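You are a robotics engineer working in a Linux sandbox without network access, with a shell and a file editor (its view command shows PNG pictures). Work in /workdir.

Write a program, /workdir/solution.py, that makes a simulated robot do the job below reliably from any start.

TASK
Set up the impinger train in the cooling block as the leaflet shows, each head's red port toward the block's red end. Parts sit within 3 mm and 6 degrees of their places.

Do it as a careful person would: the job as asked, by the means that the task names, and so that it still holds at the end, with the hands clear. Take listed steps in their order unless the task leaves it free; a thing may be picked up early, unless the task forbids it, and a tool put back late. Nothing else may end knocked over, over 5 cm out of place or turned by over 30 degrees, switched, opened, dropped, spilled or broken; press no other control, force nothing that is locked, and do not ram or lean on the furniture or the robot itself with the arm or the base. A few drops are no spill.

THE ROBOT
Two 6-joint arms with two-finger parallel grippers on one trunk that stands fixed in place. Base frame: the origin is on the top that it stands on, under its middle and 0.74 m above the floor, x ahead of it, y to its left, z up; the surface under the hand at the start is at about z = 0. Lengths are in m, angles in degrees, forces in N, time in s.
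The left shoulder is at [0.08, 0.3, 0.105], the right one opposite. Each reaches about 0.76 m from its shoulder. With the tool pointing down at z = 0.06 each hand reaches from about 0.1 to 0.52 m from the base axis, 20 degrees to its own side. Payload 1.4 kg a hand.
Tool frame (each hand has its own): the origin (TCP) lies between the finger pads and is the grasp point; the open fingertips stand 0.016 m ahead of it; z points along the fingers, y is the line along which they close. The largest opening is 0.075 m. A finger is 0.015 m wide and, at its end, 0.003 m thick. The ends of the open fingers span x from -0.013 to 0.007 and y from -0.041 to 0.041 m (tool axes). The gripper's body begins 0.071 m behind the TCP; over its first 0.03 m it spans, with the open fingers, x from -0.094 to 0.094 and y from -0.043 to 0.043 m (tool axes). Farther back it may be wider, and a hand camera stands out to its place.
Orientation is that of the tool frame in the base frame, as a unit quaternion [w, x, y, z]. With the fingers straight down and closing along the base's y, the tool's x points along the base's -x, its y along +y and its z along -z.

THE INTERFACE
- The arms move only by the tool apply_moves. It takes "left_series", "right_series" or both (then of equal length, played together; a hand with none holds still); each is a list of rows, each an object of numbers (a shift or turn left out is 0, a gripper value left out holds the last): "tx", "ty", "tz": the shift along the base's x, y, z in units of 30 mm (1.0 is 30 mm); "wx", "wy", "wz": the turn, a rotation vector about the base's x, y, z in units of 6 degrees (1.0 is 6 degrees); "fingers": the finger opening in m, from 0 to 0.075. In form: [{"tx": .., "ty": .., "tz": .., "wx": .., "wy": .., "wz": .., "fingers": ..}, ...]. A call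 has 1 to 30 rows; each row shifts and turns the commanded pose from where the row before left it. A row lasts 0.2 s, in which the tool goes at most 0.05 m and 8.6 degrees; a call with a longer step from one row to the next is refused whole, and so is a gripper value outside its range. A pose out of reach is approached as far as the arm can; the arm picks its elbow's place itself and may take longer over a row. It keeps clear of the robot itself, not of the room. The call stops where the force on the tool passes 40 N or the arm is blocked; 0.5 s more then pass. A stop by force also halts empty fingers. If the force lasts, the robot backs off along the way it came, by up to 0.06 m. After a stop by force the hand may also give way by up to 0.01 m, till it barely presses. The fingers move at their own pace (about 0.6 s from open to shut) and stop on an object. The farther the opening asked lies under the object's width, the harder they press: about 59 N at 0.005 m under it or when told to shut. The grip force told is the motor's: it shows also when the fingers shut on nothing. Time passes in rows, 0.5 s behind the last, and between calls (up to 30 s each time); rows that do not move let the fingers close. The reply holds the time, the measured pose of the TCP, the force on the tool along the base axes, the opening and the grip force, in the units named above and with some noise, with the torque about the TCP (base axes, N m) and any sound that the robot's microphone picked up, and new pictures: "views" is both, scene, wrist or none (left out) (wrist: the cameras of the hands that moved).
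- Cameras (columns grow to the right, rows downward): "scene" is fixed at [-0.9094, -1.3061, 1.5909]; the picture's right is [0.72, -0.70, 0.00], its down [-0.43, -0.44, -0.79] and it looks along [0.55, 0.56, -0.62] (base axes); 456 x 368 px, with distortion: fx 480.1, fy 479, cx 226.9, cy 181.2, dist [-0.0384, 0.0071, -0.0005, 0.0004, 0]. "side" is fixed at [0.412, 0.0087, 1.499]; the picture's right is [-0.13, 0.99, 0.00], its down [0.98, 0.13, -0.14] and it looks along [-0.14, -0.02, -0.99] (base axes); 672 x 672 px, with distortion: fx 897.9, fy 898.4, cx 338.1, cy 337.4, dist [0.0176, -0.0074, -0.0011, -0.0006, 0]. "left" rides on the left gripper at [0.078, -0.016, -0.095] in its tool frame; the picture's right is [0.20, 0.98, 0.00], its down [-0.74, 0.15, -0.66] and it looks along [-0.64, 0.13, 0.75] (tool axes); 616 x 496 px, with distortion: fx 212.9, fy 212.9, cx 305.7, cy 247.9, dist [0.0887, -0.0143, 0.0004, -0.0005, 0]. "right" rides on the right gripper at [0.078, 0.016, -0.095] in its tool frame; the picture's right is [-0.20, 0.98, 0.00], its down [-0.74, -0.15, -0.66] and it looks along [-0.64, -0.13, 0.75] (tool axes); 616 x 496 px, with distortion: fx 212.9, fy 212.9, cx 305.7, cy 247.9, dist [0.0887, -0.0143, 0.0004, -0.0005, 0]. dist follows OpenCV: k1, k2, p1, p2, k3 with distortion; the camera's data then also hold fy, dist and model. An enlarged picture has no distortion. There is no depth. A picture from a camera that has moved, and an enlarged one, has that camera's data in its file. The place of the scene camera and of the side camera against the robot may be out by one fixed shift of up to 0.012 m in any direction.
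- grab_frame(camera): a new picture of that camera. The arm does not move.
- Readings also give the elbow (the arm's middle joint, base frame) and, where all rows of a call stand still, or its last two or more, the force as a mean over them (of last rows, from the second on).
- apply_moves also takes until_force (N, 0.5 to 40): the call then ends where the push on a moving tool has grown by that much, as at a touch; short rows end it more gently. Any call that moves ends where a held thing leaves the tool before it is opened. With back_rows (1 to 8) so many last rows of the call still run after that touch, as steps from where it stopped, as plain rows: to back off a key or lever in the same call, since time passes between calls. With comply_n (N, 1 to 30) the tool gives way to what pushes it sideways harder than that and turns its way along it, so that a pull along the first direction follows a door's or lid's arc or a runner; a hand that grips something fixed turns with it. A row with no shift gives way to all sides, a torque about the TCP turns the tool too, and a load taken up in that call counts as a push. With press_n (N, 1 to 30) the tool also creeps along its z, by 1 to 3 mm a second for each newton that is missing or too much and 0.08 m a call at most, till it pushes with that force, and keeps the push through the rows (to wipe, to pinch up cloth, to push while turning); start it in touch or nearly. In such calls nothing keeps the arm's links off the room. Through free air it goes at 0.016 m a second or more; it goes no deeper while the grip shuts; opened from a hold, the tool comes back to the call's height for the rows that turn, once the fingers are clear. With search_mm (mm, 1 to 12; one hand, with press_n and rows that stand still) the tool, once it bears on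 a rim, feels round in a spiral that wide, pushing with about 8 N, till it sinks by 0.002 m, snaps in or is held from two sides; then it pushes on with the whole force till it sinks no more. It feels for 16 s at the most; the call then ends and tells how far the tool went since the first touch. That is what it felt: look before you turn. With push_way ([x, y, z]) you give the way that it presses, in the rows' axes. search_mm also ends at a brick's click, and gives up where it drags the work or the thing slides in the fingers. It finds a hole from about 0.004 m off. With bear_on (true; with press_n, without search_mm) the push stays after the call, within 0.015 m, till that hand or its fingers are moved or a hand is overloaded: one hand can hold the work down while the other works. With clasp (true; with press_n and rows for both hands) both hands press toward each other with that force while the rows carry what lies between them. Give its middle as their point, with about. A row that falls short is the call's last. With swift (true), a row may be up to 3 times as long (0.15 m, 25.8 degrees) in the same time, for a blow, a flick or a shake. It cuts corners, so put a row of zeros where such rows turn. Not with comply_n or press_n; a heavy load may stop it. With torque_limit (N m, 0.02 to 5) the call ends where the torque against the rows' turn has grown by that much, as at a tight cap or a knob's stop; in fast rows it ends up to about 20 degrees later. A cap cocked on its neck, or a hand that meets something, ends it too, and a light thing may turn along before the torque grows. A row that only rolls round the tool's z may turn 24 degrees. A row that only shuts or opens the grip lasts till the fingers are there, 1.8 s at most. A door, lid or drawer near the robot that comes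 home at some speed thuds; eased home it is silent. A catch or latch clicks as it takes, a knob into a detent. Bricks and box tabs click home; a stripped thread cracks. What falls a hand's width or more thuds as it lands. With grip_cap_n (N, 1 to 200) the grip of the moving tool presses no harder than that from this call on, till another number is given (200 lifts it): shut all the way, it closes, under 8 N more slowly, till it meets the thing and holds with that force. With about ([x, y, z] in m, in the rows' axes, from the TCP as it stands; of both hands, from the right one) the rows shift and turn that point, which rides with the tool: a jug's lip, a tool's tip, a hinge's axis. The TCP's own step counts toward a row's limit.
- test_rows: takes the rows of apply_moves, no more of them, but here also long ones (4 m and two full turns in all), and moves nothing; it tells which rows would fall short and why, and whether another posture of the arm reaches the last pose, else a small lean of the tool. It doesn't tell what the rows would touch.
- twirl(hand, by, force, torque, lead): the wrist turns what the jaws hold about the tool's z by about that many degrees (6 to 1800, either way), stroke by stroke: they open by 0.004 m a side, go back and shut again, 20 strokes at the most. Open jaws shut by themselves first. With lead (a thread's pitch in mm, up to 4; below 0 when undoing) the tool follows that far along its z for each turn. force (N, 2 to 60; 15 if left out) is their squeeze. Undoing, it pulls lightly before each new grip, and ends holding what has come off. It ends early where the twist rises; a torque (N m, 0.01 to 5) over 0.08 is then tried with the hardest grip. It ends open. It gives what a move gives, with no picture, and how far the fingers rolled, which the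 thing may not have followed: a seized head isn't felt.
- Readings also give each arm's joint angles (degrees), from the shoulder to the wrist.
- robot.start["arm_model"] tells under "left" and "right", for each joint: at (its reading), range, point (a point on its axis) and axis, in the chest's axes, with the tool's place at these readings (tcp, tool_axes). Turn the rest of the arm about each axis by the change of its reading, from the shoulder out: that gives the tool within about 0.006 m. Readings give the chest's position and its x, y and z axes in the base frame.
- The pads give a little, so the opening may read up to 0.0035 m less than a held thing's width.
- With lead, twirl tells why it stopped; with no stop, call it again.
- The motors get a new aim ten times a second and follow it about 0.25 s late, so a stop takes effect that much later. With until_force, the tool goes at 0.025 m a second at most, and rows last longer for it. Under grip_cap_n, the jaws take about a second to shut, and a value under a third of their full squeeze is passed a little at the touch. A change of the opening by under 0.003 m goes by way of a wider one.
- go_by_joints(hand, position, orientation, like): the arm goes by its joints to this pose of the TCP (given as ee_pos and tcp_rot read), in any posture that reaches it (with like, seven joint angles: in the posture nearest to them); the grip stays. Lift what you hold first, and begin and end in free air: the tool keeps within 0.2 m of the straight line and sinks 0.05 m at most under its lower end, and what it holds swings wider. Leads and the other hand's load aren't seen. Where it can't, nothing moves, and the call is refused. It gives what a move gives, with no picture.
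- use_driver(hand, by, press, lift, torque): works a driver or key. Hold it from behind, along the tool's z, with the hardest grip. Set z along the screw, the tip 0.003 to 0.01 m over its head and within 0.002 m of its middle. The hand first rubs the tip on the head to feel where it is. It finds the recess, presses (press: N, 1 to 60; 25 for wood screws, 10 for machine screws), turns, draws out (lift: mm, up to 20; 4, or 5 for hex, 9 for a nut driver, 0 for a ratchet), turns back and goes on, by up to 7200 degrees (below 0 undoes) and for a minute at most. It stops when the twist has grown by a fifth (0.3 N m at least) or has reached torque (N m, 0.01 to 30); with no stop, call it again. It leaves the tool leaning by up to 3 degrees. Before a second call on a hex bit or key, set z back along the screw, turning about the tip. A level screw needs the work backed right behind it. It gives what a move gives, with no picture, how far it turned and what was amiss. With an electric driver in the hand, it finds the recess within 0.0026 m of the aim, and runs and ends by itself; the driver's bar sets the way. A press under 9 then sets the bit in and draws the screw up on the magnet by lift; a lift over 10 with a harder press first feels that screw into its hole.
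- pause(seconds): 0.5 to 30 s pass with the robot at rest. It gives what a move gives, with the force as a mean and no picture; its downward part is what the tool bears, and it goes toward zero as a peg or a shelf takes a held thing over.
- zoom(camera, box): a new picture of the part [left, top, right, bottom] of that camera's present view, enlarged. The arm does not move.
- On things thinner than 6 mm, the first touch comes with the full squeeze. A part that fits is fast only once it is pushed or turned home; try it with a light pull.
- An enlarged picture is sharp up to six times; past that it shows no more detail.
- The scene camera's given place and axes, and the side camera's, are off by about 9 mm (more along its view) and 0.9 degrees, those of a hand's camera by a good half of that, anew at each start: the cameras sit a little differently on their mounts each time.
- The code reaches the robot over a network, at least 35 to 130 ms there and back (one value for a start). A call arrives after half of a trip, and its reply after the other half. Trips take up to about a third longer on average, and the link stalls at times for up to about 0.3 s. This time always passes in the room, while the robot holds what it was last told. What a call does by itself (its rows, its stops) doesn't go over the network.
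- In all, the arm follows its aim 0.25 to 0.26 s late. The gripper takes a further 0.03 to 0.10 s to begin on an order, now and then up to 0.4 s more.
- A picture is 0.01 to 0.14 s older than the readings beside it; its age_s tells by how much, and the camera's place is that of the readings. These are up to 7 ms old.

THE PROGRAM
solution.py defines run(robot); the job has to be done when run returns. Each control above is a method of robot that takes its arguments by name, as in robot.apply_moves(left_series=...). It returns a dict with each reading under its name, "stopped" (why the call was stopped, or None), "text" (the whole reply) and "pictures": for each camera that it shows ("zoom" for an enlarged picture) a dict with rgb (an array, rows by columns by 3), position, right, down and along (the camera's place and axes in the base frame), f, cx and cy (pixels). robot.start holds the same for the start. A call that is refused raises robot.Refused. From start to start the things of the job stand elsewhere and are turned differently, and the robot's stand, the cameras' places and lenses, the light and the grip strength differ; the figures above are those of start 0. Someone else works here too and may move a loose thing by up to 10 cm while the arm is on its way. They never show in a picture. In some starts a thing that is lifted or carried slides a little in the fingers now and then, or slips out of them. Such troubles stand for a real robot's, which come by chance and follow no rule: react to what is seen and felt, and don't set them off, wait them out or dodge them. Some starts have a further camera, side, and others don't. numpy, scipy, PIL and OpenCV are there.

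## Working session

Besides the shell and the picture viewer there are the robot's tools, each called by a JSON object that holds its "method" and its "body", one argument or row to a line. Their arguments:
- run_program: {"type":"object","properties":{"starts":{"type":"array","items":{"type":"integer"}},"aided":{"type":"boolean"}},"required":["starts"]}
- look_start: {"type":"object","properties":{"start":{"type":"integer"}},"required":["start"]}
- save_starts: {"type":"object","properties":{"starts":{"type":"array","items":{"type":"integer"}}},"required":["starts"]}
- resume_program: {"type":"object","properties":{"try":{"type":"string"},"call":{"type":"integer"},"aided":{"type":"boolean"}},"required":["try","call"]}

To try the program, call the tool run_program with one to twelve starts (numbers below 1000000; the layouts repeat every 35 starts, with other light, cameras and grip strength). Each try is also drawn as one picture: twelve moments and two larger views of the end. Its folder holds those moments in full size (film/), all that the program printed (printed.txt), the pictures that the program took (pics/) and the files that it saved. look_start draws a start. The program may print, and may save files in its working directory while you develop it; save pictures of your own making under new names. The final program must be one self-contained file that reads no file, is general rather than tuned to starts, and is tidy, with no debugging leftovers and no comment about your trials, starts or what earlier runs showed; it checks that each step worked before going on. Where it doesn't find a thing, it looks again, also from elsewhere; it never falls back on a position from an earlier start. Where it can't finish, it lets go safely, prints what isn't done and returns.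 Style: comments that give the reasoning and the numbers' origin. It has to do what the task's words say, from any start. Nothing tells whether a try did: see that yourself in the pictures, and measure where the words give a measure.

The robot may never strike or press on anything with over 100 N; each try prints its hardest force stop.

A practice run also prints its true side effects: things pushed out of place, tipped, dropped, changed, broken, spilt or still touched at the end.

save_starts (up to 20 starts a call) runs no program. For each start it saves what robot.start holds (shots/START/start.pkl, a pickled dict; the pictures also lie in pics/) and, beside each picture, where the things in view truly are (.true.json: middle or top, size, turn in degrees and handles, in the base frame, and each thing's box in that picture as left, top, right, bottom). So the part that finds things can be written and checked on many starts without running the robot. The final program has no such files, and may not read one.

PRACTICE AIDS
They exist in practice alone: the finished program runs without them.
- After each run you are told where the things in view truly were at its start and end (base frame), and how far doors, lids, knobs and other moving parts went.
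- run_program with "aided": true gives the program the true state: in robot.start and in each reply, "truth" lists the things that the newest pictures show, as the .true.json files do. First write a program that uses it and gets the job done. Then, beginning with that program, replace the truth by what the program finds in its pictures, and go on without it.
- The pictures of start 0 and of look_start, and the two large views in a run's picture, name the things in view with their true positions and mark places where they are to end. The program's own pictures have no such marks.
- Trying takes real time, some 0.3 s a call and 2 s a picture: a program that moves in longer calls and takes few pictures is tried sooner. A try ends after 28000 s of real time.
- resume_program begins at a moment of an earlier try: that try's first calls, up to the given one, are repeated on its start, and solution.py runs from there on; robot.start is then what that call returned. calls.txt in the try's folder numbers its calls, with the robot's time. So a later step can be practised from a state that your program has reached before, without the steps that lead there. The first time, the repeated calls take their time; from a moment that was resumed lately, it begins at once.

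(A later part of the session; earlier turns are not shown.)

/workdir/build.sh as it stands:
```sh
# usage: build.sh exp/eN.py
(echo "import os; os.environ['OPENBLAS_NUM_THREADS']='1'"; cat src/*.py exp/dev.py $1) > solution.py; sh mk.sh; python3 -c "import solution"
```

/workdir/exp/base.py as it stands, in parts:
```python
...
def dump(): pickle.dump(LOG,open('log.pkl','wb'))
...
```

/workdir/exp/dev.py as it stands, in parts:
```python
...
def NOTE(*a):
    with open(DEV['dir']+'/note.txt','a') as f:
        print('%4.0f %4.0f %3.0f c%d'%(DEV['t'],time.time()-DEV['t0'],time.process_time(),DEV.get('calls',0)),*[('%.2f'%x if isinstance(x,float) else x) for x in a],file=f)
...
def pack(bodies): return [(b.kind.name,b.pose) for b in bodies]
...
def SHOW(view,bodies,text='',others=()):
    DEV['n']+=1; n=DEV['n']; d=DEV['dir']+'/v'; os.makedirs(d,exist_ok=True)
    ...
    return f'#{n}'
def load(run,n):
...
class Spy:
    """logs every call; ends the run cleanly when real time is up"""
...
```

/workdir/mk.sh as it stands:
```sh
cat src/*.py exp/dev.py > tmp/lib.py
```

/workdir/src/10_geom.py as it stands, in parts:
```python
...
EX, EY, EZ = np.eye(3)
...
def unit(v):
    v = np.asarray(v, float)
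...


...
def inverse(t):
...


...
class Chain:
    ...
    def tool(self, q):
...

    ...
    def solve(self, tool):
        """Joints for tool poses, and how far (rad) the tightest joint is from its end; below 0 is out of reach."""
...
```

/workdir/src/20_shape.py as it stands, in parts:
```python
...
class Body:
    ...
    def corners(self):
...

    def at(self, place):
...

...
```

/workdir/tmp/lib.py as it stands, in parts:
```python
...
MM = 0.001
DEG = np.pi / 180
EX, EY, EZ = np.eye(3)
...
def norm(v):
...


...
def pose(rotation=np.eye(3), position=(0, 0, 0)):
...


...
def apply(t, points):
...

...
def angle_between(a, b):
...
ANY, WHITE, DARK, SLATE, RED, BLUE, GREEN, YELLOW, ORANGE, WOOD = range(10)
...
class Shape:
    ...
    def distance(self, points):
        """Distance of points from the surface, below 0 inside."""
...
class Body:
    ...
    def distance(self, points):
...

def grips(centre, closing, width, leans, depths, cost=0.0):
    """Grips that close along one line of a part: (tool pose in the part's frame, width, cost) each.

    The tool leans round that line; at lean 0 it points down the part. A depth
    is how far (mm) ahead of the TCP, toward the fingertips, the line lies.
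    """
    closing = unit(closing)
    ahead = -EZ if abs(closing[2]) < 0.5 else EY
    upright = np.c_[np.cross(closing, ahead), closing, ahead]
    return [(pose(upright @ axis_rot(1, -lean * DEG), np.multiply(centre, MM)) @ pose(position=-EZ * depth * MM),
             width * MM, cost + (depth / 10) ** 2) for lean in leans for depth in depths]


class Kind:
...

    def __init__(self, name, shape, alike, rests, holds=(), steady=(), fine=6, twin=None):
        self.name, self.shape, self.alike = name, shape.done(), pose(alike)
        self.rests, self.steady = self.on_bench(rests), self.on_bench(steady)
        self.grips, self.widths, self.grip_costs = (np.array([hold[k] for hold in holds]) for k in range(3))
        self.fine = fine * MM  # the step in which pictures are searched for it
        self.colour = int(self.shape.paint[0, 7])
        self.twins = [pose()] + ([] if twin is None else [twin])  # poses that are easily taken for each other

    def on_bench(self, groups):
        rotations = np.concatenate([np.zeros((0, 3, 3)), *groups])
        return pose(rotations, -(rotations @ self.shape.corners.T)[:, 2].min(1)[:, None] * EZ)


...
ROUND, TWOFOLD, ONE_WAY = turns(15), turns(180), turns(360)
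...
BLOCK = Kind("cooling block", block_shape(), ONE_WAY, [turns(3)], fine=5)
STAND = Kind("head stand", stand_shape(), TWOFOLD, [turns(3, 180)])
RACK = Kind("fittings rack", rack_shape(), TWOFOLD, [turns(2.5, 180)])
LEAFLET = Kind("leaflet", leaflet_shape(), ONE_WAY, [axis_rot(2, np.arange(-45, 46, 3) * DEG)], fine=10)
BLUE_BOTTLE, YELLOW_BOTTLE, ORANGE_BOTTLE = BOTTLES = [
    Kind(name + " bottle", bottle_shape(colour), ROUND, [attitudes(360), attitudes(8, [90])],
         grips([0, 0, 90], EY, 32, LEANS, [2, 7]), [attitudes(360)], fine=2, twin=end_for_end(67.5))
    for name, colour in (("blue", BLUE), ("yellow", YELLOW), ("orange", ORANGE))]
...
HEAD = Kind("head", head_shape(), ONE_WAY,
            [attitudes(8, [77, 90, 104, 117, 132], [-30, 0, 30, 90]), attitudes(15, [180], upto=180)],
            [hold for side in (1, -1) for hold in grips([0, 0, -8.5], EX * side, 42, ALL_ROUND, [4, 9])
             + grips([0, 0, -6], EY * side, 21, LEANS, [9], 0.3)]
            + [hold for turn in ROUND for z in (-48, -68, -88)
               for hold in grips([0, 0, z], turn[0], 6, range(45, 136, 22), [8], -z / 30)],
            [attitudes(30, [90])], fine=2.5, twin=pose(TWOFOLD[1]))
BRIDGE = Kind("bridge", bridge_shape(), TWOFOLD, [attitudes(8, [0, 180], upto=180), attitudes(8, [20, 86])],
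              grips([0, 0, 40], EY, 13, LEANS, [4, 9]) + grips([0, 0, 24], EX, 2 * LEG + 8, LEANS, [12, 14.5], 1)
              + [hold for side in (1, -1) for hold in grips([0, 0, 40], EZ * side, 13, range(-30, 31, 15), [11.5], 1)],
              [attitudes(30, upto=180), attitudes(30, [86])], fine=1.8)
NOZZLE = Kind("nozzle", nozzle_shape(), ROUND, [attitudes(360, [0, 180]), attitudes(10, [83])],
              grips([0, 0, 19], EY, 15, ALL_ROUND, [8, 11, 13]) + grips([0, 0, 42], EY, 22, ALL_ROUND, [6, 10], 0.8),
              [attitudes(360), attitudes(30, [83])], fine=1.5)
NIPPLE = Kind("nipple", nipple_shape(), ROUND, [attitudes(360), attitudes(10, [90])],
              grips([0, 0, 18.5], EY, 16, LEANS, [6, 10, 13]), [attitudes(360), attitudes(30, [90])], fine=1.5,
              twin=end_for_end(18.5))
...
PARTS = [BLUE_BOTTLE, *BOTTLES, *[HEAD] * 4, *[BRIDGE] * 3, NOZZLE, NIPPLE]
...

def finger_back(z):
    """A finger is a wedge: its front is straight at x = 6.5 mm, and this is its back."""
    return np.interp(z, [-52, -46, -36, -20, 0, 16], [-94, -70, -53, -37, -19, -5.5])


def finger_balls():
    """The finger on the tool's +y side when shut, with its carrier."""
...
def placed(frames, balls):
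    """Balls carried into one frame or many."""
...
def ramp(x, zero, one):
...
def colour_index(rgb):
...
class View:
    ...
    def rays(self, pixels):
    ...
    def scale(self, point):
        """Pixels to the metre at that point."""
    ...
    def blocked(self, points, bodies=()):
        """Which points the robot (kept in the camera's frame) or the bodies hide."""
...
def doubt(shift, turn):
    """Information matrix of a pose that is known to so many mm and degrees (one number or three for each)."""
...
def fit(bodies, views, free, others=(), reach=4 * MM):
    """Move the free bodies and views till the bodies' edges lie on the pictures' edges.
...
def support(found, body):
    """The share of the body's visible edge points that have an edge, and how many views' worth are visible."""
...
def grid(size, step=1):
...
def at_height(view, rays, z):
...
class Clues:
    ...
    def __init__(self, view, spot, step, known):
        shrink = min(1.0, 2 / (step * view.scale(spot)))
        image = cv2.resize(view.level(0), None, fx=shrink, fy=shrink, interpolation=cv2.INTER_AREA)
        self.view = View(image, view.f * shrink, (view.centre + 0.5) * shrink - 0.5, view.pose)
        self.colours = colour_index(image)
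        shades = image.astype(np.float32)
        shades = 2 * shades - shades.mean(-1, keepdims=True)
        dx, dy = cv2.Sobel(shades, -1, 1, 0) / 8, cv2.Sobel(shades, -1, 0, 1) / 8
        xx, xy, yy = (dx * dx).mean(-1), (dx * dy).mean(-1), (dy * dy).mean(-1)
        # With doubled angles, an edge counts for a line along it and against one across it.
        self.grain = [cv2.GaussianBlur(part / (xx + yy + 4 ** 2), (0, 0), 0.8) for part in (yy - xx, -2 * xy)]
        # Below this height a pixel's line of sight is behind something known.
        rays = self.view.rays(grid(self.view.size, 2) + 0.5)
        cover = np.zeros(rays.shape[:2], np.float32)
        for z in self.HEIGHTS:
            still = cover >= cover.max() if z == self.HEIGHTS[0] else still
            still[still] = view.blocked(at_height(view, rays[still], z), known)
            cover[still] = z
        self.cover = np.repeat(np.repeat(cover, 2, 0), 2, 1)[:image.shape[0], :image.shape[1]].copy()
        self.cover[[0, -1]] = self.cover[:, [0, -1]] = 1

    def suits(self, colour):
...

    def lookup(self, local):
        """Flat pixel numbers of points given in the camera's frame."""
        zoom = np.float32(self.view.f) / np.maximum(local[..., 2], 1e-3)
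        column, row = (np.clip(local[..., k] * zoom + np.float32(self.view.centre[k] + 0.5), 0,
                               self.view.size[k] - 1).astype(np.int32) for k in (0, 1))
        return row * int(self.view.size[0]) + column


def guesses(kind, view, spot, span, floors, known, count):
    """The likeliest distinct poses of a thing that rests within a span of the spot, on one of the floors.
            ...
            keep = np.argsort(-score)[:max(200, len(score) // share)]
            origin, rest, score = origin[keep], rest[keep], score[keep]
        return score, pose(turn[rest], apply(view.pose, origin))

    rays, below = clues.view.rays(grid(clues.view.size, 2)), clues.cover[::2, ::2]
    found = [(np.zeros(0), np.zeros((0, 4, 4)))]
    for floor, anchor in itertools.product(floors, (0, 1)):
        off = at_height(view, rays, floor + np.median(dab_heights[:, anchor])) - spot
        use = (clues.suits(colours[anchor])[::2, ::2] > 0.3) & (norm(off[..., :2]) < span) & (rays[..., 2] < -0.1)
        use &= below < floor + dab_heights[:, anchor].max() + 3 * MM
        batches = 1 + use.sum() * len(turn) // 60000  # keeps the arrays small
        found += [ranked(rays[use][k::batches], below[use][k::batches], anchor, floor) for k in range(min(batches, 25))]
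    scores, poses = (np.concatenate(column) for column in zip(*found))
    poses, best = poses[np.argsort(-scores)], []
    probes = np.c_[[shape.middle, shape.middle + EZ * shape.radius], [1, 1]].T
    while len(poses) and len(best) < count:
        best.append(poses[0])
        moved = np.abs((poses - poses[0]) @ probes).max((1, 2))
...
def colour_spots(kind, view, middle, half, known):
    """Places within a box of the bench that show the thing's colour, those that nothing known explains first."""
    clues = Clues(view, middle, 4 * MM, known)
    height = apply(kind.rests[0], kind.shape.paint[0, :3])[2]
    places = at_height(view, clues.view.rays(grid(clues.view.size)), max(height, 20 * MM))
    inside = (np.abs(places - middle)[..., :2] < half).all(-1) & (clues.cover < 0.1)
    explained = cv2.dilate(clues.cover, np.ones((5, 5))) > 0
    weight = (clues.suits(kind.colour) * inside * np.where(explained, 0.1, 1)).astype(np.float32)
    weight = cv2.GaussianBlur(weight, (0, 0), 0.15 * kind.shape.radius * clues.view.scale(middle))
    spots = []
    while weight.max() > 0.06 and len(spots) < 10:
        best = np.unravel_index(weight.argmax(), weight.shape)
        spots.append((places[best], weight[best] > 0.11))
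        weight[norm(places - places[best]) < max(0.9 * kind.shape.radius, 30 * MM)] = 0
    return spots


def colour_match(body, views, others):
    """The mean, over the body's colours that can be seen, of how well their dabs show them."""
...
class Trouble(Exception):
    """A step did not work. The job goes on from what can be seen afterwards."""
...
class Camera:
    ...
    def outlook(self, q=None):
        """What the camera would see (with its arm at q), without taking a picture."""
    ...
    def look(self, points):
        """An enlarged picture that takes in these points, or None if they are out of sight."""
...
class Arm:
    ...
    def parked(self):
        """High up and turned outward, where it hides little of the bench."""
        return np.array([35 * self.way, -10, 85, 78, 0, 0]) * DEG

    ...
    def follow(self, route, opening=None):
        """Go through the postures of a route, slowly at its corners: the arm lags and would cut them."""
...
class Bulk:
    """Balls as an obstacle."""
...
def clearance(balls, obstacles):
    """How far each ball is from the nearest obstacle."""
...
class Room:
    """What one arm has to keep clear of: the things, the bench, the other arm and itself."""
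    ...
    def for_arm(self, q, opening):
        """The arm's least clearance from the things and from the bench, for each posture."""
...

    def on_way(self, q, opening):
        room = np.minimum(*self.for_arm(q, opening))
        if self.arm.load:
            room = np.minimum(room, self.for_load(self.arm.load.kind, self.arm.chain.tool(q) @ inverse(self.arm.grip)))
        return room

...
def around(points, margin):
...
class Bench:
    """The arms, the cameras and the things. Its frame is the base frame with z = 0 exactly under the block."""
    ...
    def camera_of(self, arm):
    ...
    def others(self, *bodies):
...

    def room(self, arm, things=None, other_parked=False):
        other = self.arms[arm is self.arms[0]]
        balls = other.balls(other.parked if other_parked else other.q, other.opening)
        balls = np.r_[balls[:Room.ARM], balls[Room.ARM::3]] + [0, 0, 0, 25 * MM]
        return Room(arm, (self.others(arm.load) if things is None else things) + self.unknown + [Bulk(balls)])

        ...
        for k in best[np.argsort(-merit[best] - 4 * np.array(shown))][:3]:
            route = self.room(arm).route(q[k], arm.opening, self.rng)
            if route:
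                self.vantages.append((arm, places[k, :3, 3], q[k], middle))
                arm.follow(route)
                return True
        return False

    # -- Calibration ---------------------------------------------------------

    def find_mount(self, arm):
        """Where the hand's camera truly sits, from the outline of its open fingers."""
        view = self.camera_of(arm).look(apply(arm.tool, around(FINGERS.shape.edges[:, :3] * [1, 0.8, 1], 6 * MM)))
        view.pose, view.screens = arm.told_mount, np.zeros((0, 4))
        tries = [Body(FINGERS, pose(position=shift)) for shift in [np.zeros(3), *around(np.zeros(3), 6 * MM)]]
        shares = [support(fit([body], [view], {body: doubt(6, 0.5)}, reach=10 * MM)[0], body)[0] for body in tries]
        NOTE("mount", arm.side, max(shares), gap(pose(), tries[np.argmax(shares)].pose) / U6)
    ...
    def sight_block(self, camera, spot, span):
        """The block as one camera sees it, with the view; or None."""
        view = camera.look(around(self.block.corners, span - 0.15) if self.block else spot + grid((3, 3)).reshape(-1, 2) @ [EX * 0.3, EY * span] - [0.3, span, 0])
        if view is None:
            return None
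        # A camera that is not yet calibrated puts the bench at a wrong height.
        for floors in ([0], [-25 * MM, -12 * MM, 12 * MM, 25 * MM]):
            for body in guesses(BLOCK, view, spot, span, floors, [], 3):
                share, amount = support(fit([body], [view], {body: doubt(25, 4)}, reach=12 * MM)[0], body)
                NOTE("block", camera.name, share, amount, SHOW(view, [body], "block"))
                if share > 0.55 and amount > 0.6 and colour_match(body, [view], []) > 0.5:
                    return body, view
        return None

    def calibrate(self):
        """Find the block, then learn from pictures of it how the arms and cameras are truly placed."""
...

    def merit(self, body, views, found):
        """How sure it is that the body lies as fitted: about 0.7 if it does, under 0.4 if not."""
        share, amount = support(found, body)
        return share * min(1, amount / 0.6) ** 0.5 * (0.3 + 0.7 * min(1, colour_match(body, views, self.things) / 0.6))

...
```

View /workdir/tmp/o.png

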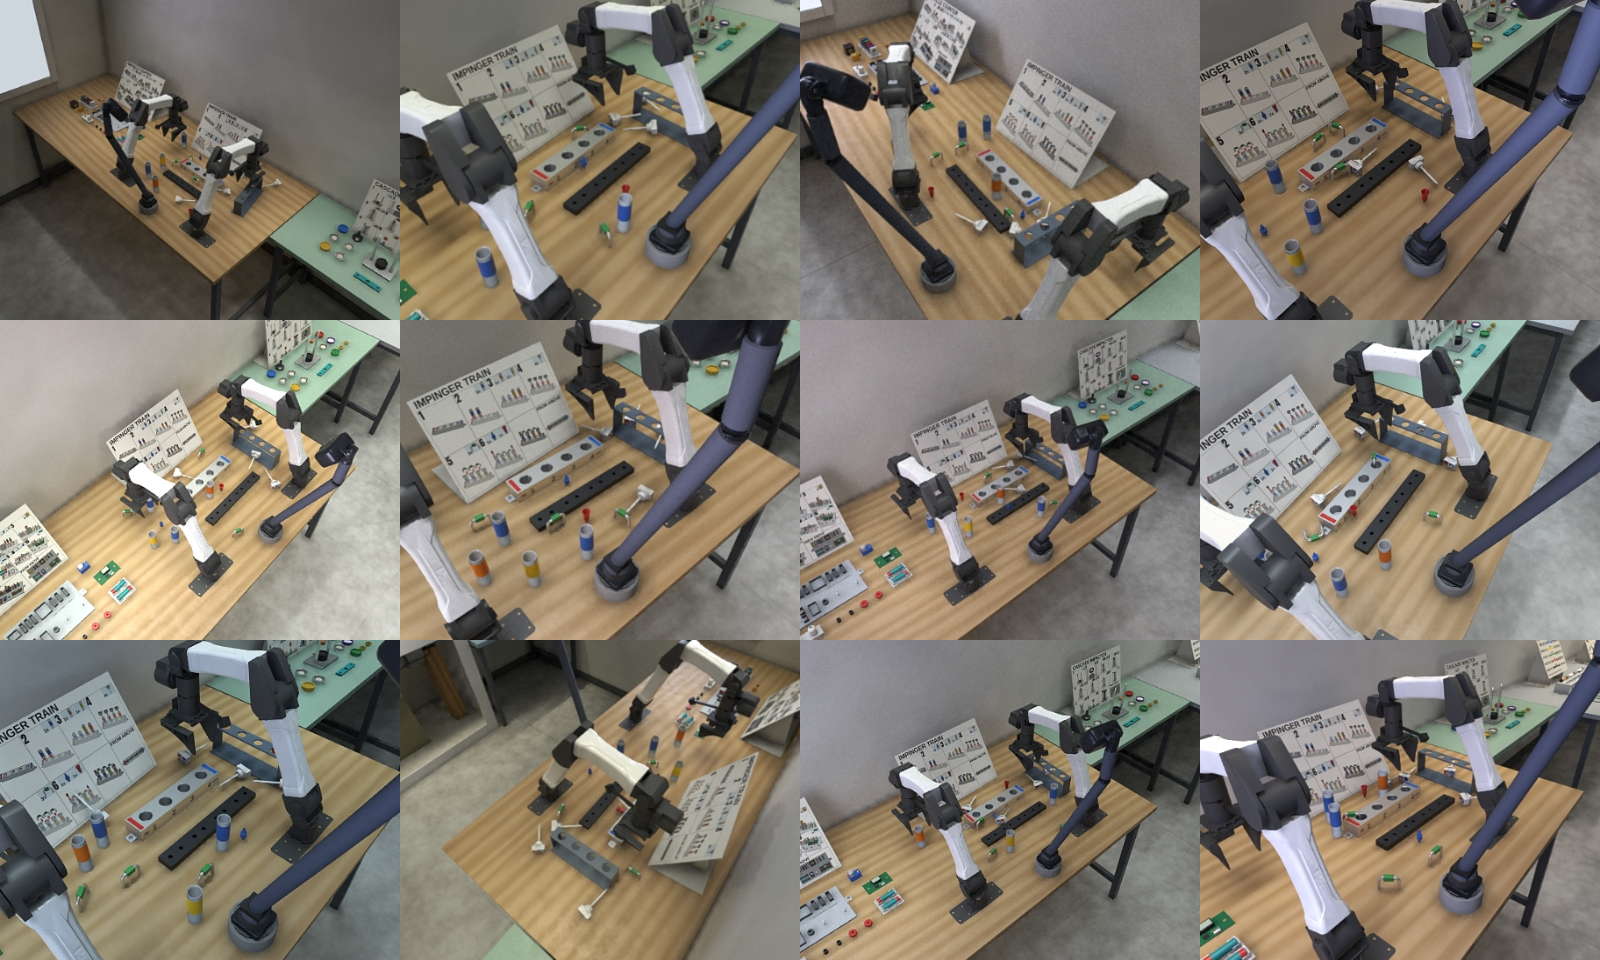

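```bash
cd /workdir; python3 - <<'E'
import re
def sub(f,a,b,n=1):
    s=open(f).read(); assert s.count(a)>=1,(f,a); open(f,'w').write(s.replace(a,b) if n==0 else s.replace(a,b,n))
f='src/45_search.py'
sub(f,'''        self.colours = colour_index(image)
''','''        self.colours, self.whiteness, self.scale = colour_index(image), image.min(-1), self.view.scale(spot)
''')
sub(f,'''    def lookup(self, local):''','''    def patches(self, colour, widest):
        """Like suits(); but much in the room is white, so white counts only where it is no wider than that."""
        if colour != WHITE or widest > 0.2:
            return self.suits(colour)
        width = int(widest * self.scale) // 2 * 2 + 3
        return self.suits(colour) * ramp(cv2.morphologyEx(self.whiteness, cv2.MORPH_TOPHAT, np.ones((width, width))), 6.0, 30)

    def lookup(self, local):''')
sub(f,'''        use = (clues.suits(colours[anchor])[::2, ::2] > 0.3) & (norm(off[..., :2]) < span) & (rays[..., 2] < -0.1)
''','''        use = clues.patches(colours[anchor], kind.patch_widths[anchor])[::2, ::2] > 0.3
        use &= (norm(off[..., :2]) < span) & (rays[..., 2] < -0.1)
''')
sub(f,"weight = (clues.suits(kind.colour) * inside","weight = (clues.patches(kind.colour, kind.patch_widths[1]) * inside")
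f='src/30_things.py'
sub(f,"fine=6, twin=None):","fine=6, twin=None, patch_widths=(1, 1)):")
sub(f,"        self.colour = int(self.shape.paint[0, 7])\n","        self.colour, self.patch_widths = int(self.shape.paint[0, 7]), patch_widths\n")
sub(f,"twin=pose(TWOFOLD[1]))","twin=pose(TWOFOLD[1]), patch_widths=(10 * MM, 45 * MM))")
sub(f,'''        self.grips, self.widths, self.grip_costs =''','''        holds = [hold for hold in holds if self.pads_bear(*hold[:2])]
        self.grips, self.widths, self.grip_costs =''')
sub(f,'''    def on_bench(self, groups):''','''    def pads_bear(self, tool, width):
        """Whether nothing wider than the place of the grip comes between the fingers, or within 1.5 mm of that."""
        faces = [[x, side * (width / 2 / MM + 0.6), z] for z in np.arange(17.5, -50, -1.5) for side in (1, -1)
                 for x in np.arange(8, finger_back(z) - 3, -1.5)]
        return self.shape.distance(apply(tool, np.multiply(faces, MM))).min() > 0

    def on_bench(self, groups):''')
fb='''def finger_back(z):
    """A finger is a wedge: its front is straight at x = 6.5 mm, and this is its back."""
    return np.interp(z, [-52, -46, -36, -20, 0, 16], [-94, -70, -53, -37, -19, -5.5])


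'''
sub('src/35_body.py',fb,'')
sub(f,"def grips(centre,",fb+"def grips(centre,")
sub('src/50_arm.py',"np.array([35 * self.way, -10, 85, 78, 0, 0])","np.array([70 * self.way, -10, 85, 78, 0, 0])")
E
cat > tmp/ed.py <<'E'
def sub(f,a,b,n=1):
    f='/workdir/src/'+f if not f.startswith('/') else f
    import glob; f=glob.glob(f+'*')[0]
    s=open(f).read(); assert s.count(a)>=1,(f,a); assert n==0 or s.count(a)==1,('many',f,a); open(f,'w').write(s.replace(a,b))
def between(f,a,b,new):
    f='/workdir/src/'+f if not f.startswith('/') else f
    import glob; f=glob.glob(f+'*')[0]
    s=open(f).read(); i=s.index(a); j=len(s) if b is None else s.index(b,i); open(f,'w').write(s[:i]+new+s[j:])
E
sh mk.sh; cd tmp; time python3 -c "
from lib import *
for k in [BLUE_BOTTLE,HEAD,BRIDGE,NOZZLE,NIPPLE]:
    print(k.name,len(k.grips))
    for w in np.unique(k.widths):
        g=k.grips[k.widths==w]; print('  ',w,len(g),sorted(set(np.round(angle_between(g[:,:3,2],-EZ)/DEG).astype(int).tolist())))
"
```

```text
blue bottle 26
   0.032 26 [0, 15, 30, 45, 60, 75, 90]
head 316
   0.006 206 [67, 89, 111, 133]
   0.021 14 [0, 15, 30, 45, 75, 90]
   0.042 96 [0, 15, 30, 45, 60, 75, 90, 105, 120, 135, 150, 165, 180]
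bridge 60
   0.013000000000000001 34 [0, 15, 30, 45, 60, 75, 90]
   0.057 26 [0, 15, 30, 45, 60, 75, 90]
nozzle 90
   0.015 42 [60, 75, 90, 105, 120, 135, 150, 165, 180]
   0.022 48 [0, 15, 30, 45, 60, 75, 90, 105, 120, 135, 150, 165, 180]
nipple 39
   0.016 39 [0, 15, 30, 45, 60, 75, 90]
real	0m3.171s
user	0m3.032s
sys	0m0.133s
```

```bash
cd /workdir/tmp; python3 - <<'E'
from ed import *
sub('30_','''        faces = [[x, side * (width / 2 / MM + 0.6), z] for z in np.arange(17.5, -50, -1.5) for side in (1, -1)
                 for x in np.arange(8, finger_back(z) - 3, -1.5)]
        return self.shape.distance(apply(tool, np.multiply(faces, MM))).min() > 0
''','''        aside = EY * (width / 2 + 0.6 * MM)
        return self.shape.distance(apply(tool, np.r_[FINGER_FACE + aside, FINGER_FACE - aside])).min() > 0
''')
sub('30_','''def grips(centre,''','''FINGER_FACE = np.array([[x, 0, z] for z in np.arange(17.5, -50, -2) for x in np.arange(8, finger_back(z) - 3, -2)]) * MM


def grips(centre,''')
between('60_','    def room(self','    # -- Calibration','''    def other_arm(self, arm):
        return self.arms[arm is self.arms[0]]

    def room(self, arm, things=None, other_parked=True):
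        other = self.other_arm(arm)
        balls = other.balls(other.parked if other_parked else other.q, other.opening)
        balls = np.r_[balls[:Room.ARM], balls[Room.ARM::3]] + [0, 0, 0, 25 * MM]
        return Room(arm, (self.others(arm.load) if things is None else things) + self.unknown + [Bulk(balls)])

    def go(self, arm, route, opening):
        """Follow a route that was laid as if the other arm were parked; park that only if it is in the way."""
        room = self.room(arm, [], other_parked=False)
        room.obstacles = room.obstacles[-1:]
        postures = np.concatenate([np.linspace(a, b, 25) for a, b in zip([arm.q, *route], route)])
        if room.for_others(postures, opening).min() < 20 * MM:
            self.park(self.other_arm(arm))
        arm.follow(route, opening)

    def park(self, arm):
        if np.abs(arm.q - arm.parked).max() > 3 * DEG:
            route = self.room(arm, other_parked=False).route(arm.parked, arm.opening, self.rng)
            if route is None:
                raise Trouble(f"the {arm.side} arm cannot make way")
            arm.follow(route)

    def travel(self, arm, goal, opening=None):
        """Bring an arm to a posture by a free route, and its empty fingers to an opening."""
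        for _ in range(3):
            route = self.room(arm).route(goal, opening or arm.opening, self.rng)
            if route is None:
                raise Trouble(f"there is no free way for the {arm.side} arm")
            self.go(arm, route, opening)
            if np.abs(arm.q - goal).max() < 2 * DEG:
                return
        raise Trouble(f"the {arm.side} arm does not get there")

    def take_vantage(self, arm, points, near, far, subjects=()):
        """Move a hand's camera to where it sees the points, from a side that it has not seen them from."""
        camera, middle, room = self.camera_of(arm), points.mean(0), self.room(arm)
        bearing = np.arctan2(*(middle - arm.chain.foot)[1::-1])
        q = self.rng.uniform([-50, -35, 40, -10, -50, -105], [50, 55, 135, 82, 50, 105], (12000, 6)) * DEG
        q[:, 0] += np.clip(bearing, -1.2, 1.2)
        tools = arm.chain.tool(q)
        places = tools @ arm.mount
        local = (points[::1 + len(points) // 12] - places[:, None, :3, 3]) @ places[:, :3, :3]
        across, down = (local[..., k] / np.maximum(local[..., 2], 1e-3) for k in (0, 1))
        sight = places[:, :3, 3] - middle
        # The fingers fill the picture from a fifth of the focal length above its middle downward.
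        good = ((np.abs(across) < 1.15) & (down > -0.95) & (down < -0.2)).mean(1)
        good *= (norm(sight) > near) & (norm(sight) < far) & (unit(sight)[:, 2] > 0.5) & (tools[:, 2, 3] > 0.05)
        good[good > 0] *= arm.chain.solve(tools[good > 0])[1] > 5 * DEG
        merit = 4 * good - 0.25 * np.abs(q - arm.q).max(1) - ramp(unit(sight)[:, 2], 0.88, 1)
        earlier = [(place, posture) for owner, place, posture, spot in self.vantages
                   if owner is arm and norm(spot - middle) < 0.04]
        if earlier:
            merit += np.min([np.minimum(norm(places[:, :3, 3] - place) / 0.3, 0.7) + np.minimum(norm(q - posture), 1.6) / 2
                             for place, posture in earlier], axis=0)
        best = np.argsort(-merit)[:min(200, (good > 0.4).sum())]
        best = best[room.on_way(q[best], arm.opening) > 20 * MM][:20] if len(best) else best
        shown = [1 - camera.outlook(q[k]).blocked(points, self.others(*subjects)).mean() for k in best]
        for k in best[np.argsort(-merit[best] - 4 * np.array(shown))][:2]:
            route = room.route(q[k], arm.opening, self.rng)
            if route:
                self.vantages.append((arm, places[k, :3, 3], q[k], middle))
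                self.go(arm, route, None)
                return True
        return False

''')
sub('55_','''    def on_way(self, q, opening):
        room = np.minimum(*self.for_arm(q, opening))
''','''    def for_others(self, q, opening):
        """The least clearance of the arm and its load from the obstacles alone."""
        balls = self.arm.balls(q, opening or self.arm.opening)
        if self.arm.load:
            balls = np.concatenate([balls, placed(self.arm.chain.tool(q) @ inverse(self.arm.grip), self.arm.load.shape.balls)], 1)
        return clearance(balls, self.obstacles).min(1)

    def on_way(self, q, opening):
        room = np.minimum(*self.for_arm(q, opening))
''')
sub('60_','share > 0.55 and amount > 0.6 and','share > 0.55 and amount > (0.35 if self.block and not camera.arm else 0.6) and')
between('60_','    def merit(self',None,'''    def merit(self, body, views, found, others):
        """How sure it is that the body lies as fitted: about 0.7 if it does, under 0.4 if not."""
        share, amount = support(found, body)
        return share * ramp(amount, 0.05, 0.5) * (0.3 + 0.7 * min(1, colour_match(body, views, others) / 0.8))

    def best_fit(self, options, views, others, reach):
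        """Fit each of some poses of a resting thing to the views: the best one's merit, and itself."""
        places, results = [view.pose for view in views], [(0.0, None)]
        for body in options:
            loose = doubt([8, 8, 2], 15) if body.kind in PARTS else doubt([20, 20, 1], [0.2, 0.2, 10])
            found, _ = fit([body], views, {view: doubt(1.5, 0.1) for view in views[1:]} | {body: loose}, others, reach)
            balls = placed(body.pose, body.shape.balls)
            sunk = np.minimum(clearance(balls, [other for other in others if other.kind is not RACK]), balls[:, 2]) < -3 * MM
            results.append((self.merit(body, views, found, others) * ramp(sunk.mean(), 0.25, 0.05), body))
            for view, place in zip(views, places):
                view.pose = place
        return max(results, key=lambda result: result[0])

    def make_out(self, kind, views, spot, others, options=()):
        """The best pose for a thing near a spot, and its merit. The first view is searched, the rest back it up."""
        sight = np.linspace(at_height(views[0], unit(spot - views[0].eye), 0), spot + 0.12 * unit(views[0].eye - spot), 16)
        floors = [0] + [thing.corners[:, 2].max() for thing in others
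                        if thing.kind in (BLOCK, RACK) and thing.distance(sight).min() < 0.4 * kind.shape.radius]
        options = [*options, *guesses(kind, views[0], spot, 1.2 * kind.shape.radius + 10 * MM, floors, others, 4)]
        merit, body = self.best_fit(options, views[:1], others, 2.5 * kind.fine)
        if merit < 0.2:
            return merit, body
        return self.best_fit([body.at(body.pose @ twin) for twin in kind.twins], views, others, 4 * MM)

    def look_round(self, camera, kind, spot):
        return camera.look(around(spot, 1.3 * kind.shape.radius + 20 * MM))

    def inspect(self, body, earlier=()):
        """Bring a hand's camera close to a thing and measure it anew. Returns whether it is there."""
        arms = sorted(self.arms, key=lambda arm: abs(norm(body.middle - arm.chain.foot) - 0.3))
        arms = [arm for arm in arms if not arm.load] * 2
        views, looks = list(earlier), 0
        for arm in arms:
            if looks < 2 and self.take_vantage(arm, body.corners, 0.14, 0.3, [body]):
                looks += 1
                view = self.look_round(self.camera_of(arm), body.kind, body.middle)
                if view:
                    views.insert(0, view)
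                    merit, seen = self.make_out(body.kind, views, body.middle, self.others(body), [body.at(body.pose)])
                    NOTE("  inspect", arm.side, merit, seen and [SHOW(v, [seen], "+%.2f" % merit, self.others(body)) for v in views])
                    if merit > 0.45:
                        body.pose = seen.pose
                        return True
                    looks += merit < 0.25 and self.shown(view, body) > 0.7
        return False

    def examine(self, kind, camera, spot):
        """Look at a spot for a thing of this kind, and take it in if a close look bears that out."""
        view = self.look_round(camera, kind, spot)
        if view is None:
            return None
        merit, body = self.make_out(kind, [view], spot, self.things)
        NOTE("examine", kind.name, camera.name, spot / MM, merit, body and SHOW(view, [body], "%.2f" % merit, self.things))
        return (body, view) if merit > 0.33 else None

    def missing(self):
        wanted = [LEAFLET, RACK, STAND] + sorted(PARTS, key=lambda kind: kind is HEAD)
        for thing in self.things:
            if thing.kind in wanted:
                wanted.remove(thing.kind)
        return wanted

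    def scan(self, camera, middle, half, thorough):
        """Search a stretch of the bench with one camera for whatever is missing."""
        view = camera.look(middle + (grid((3, 3)).reshape(-1, 2) - 1) * (half + 0.1) @ [EX, EY])
        leads = []
        for kind in dict.fromkeys(self.missing()) if view else ():
            if kind not in PARTS:
                merit, body = self.best_fit(guesses(kind, view, middle, 0.45, [0], self.things, 4), [view], self.things, 2 * kind.fine)
                NOTE("fixture", kind.name, camera.name, merit, body and SHOW(view, [body], "%.2f" % merit, self.things))
                if merit > 0.45 and abs(body.middle[1] - self.block.middle[1]) < 0.5:
                    self.things.append(body)
                continue
            # A colour is no news where a known thing has it; the rack and the stand have none of the parts' colours.
            for spot, strange in colour_spots(kind, view, middle, half, [t for t in self.things if t.kind not in (RACK, STAND)]):
                sight = np.linspace(*at_height(view, np.array([unit(spot - view.eye)] * 2), np.array([0, 0.1])), 20)
                taken = any(thing.distance(sight).min() < 4 * MM for thing in self.things
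                            if thing.kind in PARTS and (thing.kind.colour == kind.colour or kind is HEAD))
                if kind in self.missing() and (strange or thorough) and not taken:
                    lead = self.examine(kind, camera, spot)
                    if lead:
                        leads.append(lead)
                        self.things.append(lead[0])
        for body, view in sorted(leads, key=lambda lead: lead[0].middle[1]):
            if not self.inspect(body, [view]):
                self.things.remove(body)

    def search(self, rounds=4):
        """Look all over the bench for what is missing, from ever new places and farther out each time."""
        for turn, camera, stretch in itertools.product(range(rounds), self.cameras, (0, -1, 1)):
            half = np.array([0.3, 0.18]) + 0.02 * turn
            middle = np.array([0.33, self.block.middle[1] + stretch * (2 * half[1] - 0.04), 0])
            if not self.missing():
                return
            if camera.arm is None or not camera.arm.load and self.take_vantage(camera.arm, around(middle, 0.15)[[0, 1, 3, 4]], 0.3, 0.5):
                self.scan(camera, middle, half, turn % 2)
''')
E
cd ..; cat > exp/e5.py <<'E'
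def run(robot):
    robot=Spy(robot,600)
    try:
        bench=Bench(robot)
        bench.calibrate()
        bench.search(2)
        left=bench.missing()
        NOTE('missing',[k.name for k in left]); print('missing',[k.name for k in left])
    except OutOfTime: print('out of time')
    finally: pickle.dump((pack(bench.things),[(a.slip,a.chain.foot-a.told.foot,a.mount) for a in bench.arms]),open('things.pkl','wb'))
E
time sh build.sh exp/e5.py
```

```text
real	0m1.184s
user	0m1.087s
sys	0m0.067s
```

{"method": "run_program", "body": {
  "starts": [2,9,18,31]
}}

```text
start 2: the program ran to its end; ended at 160 s after 114 calls; force stops 0; side effects: none; picture: runs/010_start2/film.png
truly, at the start (base frame, m): impinger bottle middle [0.117, 0.01, 0.053], turned -150.0 degrees; impinger bottle middle [0.242, 0.308, 0.053], turned 43.0 degrees; impinger bottle middle [0.46, 0.114, 0.053], turned 81.0 degrees; impinger bottle middle [0.374, 0.213, 0.053], turned -161.0 degrees; impinger head middle [0.368, -0.484, 0.018], turned 69.0 degrees; impinger head middle [0.381, -0.362, 0.018], turned 148.0 degrees; impinger head middle [0.315, -0.345, 0.011], turned -54.0 degrees; impinger head middle [0.173, -0.475, 0.024], turned 177.0 degrees; bridge tube middle [0.128, 0.066, 0.024], turned 156.0 degrees; bridge tube middle [0.434, -0.194, 0.024], turned 53.0 degrees; bridge tube middle [0.313, 0.129, 0.024], turned 118.0 degrees; inlet nozzle middle [0.171, -0.071, 0.021], turned -88.0 degrees; outlet nipple middle [0.334, -0.097, 0.021], turned 98.0 degrees; head stand middle [0.263, -0.413, 0.048], turned -5.0 degrees; display board middle [0.367, 0.475, 0.007], turned -90.0 degrees; battery cell middle [0.283, 0.485, 0.016], turned 90.0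 degrees
truly, at the end (base frame, m): impinger bottle middle [0.117, 0.01, 0.053], turned -150.0 degrees; impinger bottle middle [0.242, 0.308, 0.053], turned 43.0 degrees; impinger bottle middle [0.46, 0.114, 0.053], turned 81.0 degrees; impinger bottle middle [0.374, 0.213, 0.053], turned -161.0 degrees; impinger head middle [0.368, -0.484, 0.018], turned 69.0 degrees; impinger head middle [0.381, -0.362, 0.018], turned 148.0 degrees; impinger head middle [0.315, -0.345, 0.011], turned -54.0 degrees; impinger head middle [0.173, -0.475, 0.024], turned 177.0 degrees; bridge tube middle [0.128, 0.066, 0.024], turned 156.0 degrees; bridge tube middle [0.434, -0.194, 0.024], turned 53.0 degrees; bridge tube middle [0.313, 0.129, 0.024], turned 118.0 degrees; inlet nozzle middle [0.171, -0.071, 0.021], turned -88.0 degrees; outlet nipple middle [0.334, -0.097, 0.021], turned 98.0 degrees; head stand middle [0.263, -0.413, 0.048], turned -5.0 degrees; display board middle [0.367, 0.475, 0.007], turned -90.0 degrees; battery cell middle [0.283, 0.485, 0.016], turned 90.0 degrees
missing []

start 9: the program ran to its end; ended at 220 s after 160 calls; force stops 0; side effects: none; picture: runs/010_start9/film.png
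truly, at the start (base frame, m): impinger bottle middle [0.305, -0.108, 0.053], turned -1.0 degrees; impinger bottle middle [0.316, -0.247, 0.053], turned 59.0 degrees; impinger bottle middle [0.112, 0.038, 0.053], turned 2.0 degrees; impinger bottle middle [0.433, 0.057, 0.053], turned 32.0 degrees; impinger head middle [0.312, -0.595, 0.018], turned 82.0 degrees; impinger head middle [0.384, -0.602, 0.018], turned 4.0 degrees; impinger head middle [0.522, -0.517, 0.018], turned 54.0 degrees; impinger head middle [0.162, -0.37, 0.018], turned -79.0 degrees; bridge tube middle [0.141, -0.121, 0.024], turned 25.0 degrees; bridge tube middle [0.462, -0.209, 0.024], turned -126.0 degrees; bridge tube middle [0.125, -0.476, 0.024], turned -81.0 degrees; inlet nozzle middle [0.307, 0.038, 0.021], turned 67.0 degrees; outlet nipple middle [0.213, 0.027, 0.021], turned -117.0 degrees; display board middle [0.367, 0.375, 0.007], turned -90.0 degrees; air pump middle [0.445, 0.425, 0.022], turned 0.0 degrees; battery cell middle [0.283, 0.385, 0.016], turned 90.0 degrees
truly, at the end (base frame, m): impinger bottle middle [0.305, -0.108, 0.053], turned -1.0 degrees; impinger bottle middle [0.316, -0.247, 0.053], turned 59.0 degrees; impinger bottle middle [0.112, 0.038, 0.053], turned 2.0 degrees; impinger bottle middle [0.433, 0.057, 0.053], turned 32.0 degrees; impinger head middle [0.312, -0.595, 0.018], turned 82.0 degrees; impinger head middle [0.384, -0.602, 0.018], turned 4.0 degrees; impinger head middle [0.522, -0.517, 0.018], turned 54.0 degrees; impinger head middle [0.162, -0.37, 0.018], turned -79.0 degrees; bridge tube middle [0.141, -0.121, 0.024], turned 25.0 degrees; bridge tube middle [0.462, -0.209, 0.024], turned -126.0 degrees; bridge tube middle [0.125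, -0.476, 0.024], turned -81.0 degrees; inlet nozzle middle [0.307, 0.038, 0.021], turned 67.0 degrees; outlet nipple middle [0.213, 0.027, 0.021], turned -117.0 degrees; head stand middle [0.367, -0.523, 0.048], turned -8.0 degrees; fittings block middle [0.25, -0.21, 0.01], turned -90.0 degrees; battery cell middle [0.247, 0.385, 0.016], turned -90.0 degrees
missing []

start 18: the program ran to its end; ended at 143 s after 113 calls; force stops 0; side effects: none; picture: runs/010_start18/film.png
truly, at the start (base frame, m): impinger bottle middle [0.254, 0.137, 0.053], turned -91.0 degrees; impinger bottle middle [0.157, 0.029, 0.053], turned 174.0 degrees; impinger bottle middle [0.401, 0.074, 0.053], turned 132.0 degrees; impinger bottle middle [0.312, 0.266, 0.053], turned -115.0 degrees; impinger head middle [0.453, -0.515, 0.018], turned -6.0 degrees; impinger head middle [0.338, -0.189, 0.056], turned 0.0 degrees; impinger head middle [0.21, -0.371, 0.018], turned -49.0 degrees; impinger head middle [0.162, -0.464, 0.018], turned 44.0 degrees; bridge tube middle [0.154, -0.34, 0.024], turned -71.0 degrees; bridge tube middle [0.495, -0.369, 0.024], turned -176.0 degrees; bridge tube middle [0.297, 0.069, 0.024], turned 45.0 degrees; inlet nozzle middle [0.324, -0.188, 0.008], turned 114.0 degrees; outlet nipple middle [0.114, -0.12, 0.021], turned 156.0 degrees; head stand middle [0.342, -0.433, 0.048], turned 2.0 degrees; display board middle [0.367, 0.425, 0.007], turned -90.0 degrees; battery cell middle [0.283, 0.435, 0.016], turned 90.0 degrees
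truly, at the end (base frame, m): impinger bottle middle [0.254, 0.137, 0.053], turned -91.0 degrees; impinger bottle middle [0.157, 0.029, 0.053], turned 174.0 degrees; impinger bottle middle [0.401, 0.074, 0.053], turned 132.0 degrees; impinger bottle middle [0.312, 0.266, 0.053], turned -115.0 degrees; impinger head middle [0.453, -0.515, 0.018], turned -6.0 degrees; impinger head middle [0.338, -0.189, 0.056], turned 0.0 degrees; impinger head middle [0.21, -0.371, 0.018], turned -49.0 degrees; impinger head middle [0.162, -0.464, 0.018], turned 44.0 degrees; bridge tube middle [0.154, -0.34, 0.024], turned -71.0 degrees; bridge tube middle [0.495, -0.369, 0.024], turned -176.0 degrees; bridge tube middle [0.297, 0.069, 0.024], turned 45.0 degrees; inlet nozzle middle [0.324, -0.188, 0.008], turned 114.0 degrees; outlet nipple middle [0.114, -0.12, 0.021], turned 156.0 degrees; head stand middle [0.342, -0.433, 0.048], turned 2.0 degrees; fittings block middle [0.248, -0.166, 0.01], turned -88.0 degrees; battery cell middle [0.283, 0.435, 0.016], turned 90.0 degrees
missing []

start 31: the program ran to its end; ended at 175 s after 133 calls; force stops 0; side effects: none; picture: runs/010_start31/film.png
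truly, at the start (base frame, m): impinger bottle middle [0.232, 0.187, 0.053], turned 1.0 degrees; impinger bottle middle [0.148, 0.207, 0.053], turned -113.0 degrees; impinger bottle middle [0.195, 0.295, 0.053], turned 32.0 degrees; impinger bottle middle [0.396, -0.078, 0.053], turned -107.0 degrees; impinger head middle [0.315, -0.435, 0.018], turned -2.0 degrees; impinger head middle [0.462, -0.413, 0.018], turned -39.0 degrees; impinger head middle [0.419, -0.192, 0.018], turned -9.0 degrees; impinger head middle [0.417, -0.018, 0.054], turned 146.0 degrees; bridge tube middle [0.093, -0.118, 0.024], turned -109.0 degrees; bridge tube middle [0.258, -0.03, 0.006], turned -44.0 degrees; bridge tube middle [0.096, 0.059, 0.024], turned 154.0 degrees; inlet nozzle middle [0.371, 0.041, 0.021], turned 142.0 degrees; outlet nipple middle [0.26, 0.09, 0.021], turned -40.0 degrees; head stand middle [0.318, -0.362, 0.048], turned 14.0 degrees; leaflet middle [0.56, -0.084, 0.133], turned -90.0 degrees; display board middle [0.317, 0.525, 0.007], turned -90.0 degrees
truly, at the end (base frame, m): impinger bottle middle [0.232, 0.187, 0.053], turned 1.0 degrees; impinger bottle middle [0.148, 0.207, 0.053], turned -113.0 degrees; impinger bottle middle [0.195, 0.295, 0.053], turned 32.0 degrees; impinger bottle middle [0.396, -0.078, 0.053], turned -107.0 degrees; impinger head middle [0.315, -0.435, 0.018], turned -2.0 degrees; impinger head middle [0.462, -0.413, 0.018], turned -39.0 degrees; impinger head middle [0.419, -0.192, 0.018], turned -9.0 degrees; impinger head middle [0.417, -0.018, 0.054], turned 146.0 degrees; bridge tube middle [0.093, -0.118, 0.024], turned -109.0 degrees; bridge tube middle [0.258, -0.03, 0.006], turned -44.0 degrees; bridge tube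 middle [0.096, 0.059, 0.024], turned 154.0 degrees; inlet nozzle middle [0.371, 0.041, 0.021], turned 142.0 degrees; outlet nipple middle [0.26, 0.09, 0.021], turned -40.0 degrees; fittings block middle [0.2, -0.06, 0.01], turned -90.0 degrees; leaflet middle [0.56, -0.084, 0.133], turned -90.0 degrees; battery cell middle [0.233, 0.535, 0.016], turned 90.0 degrees
missing []
```

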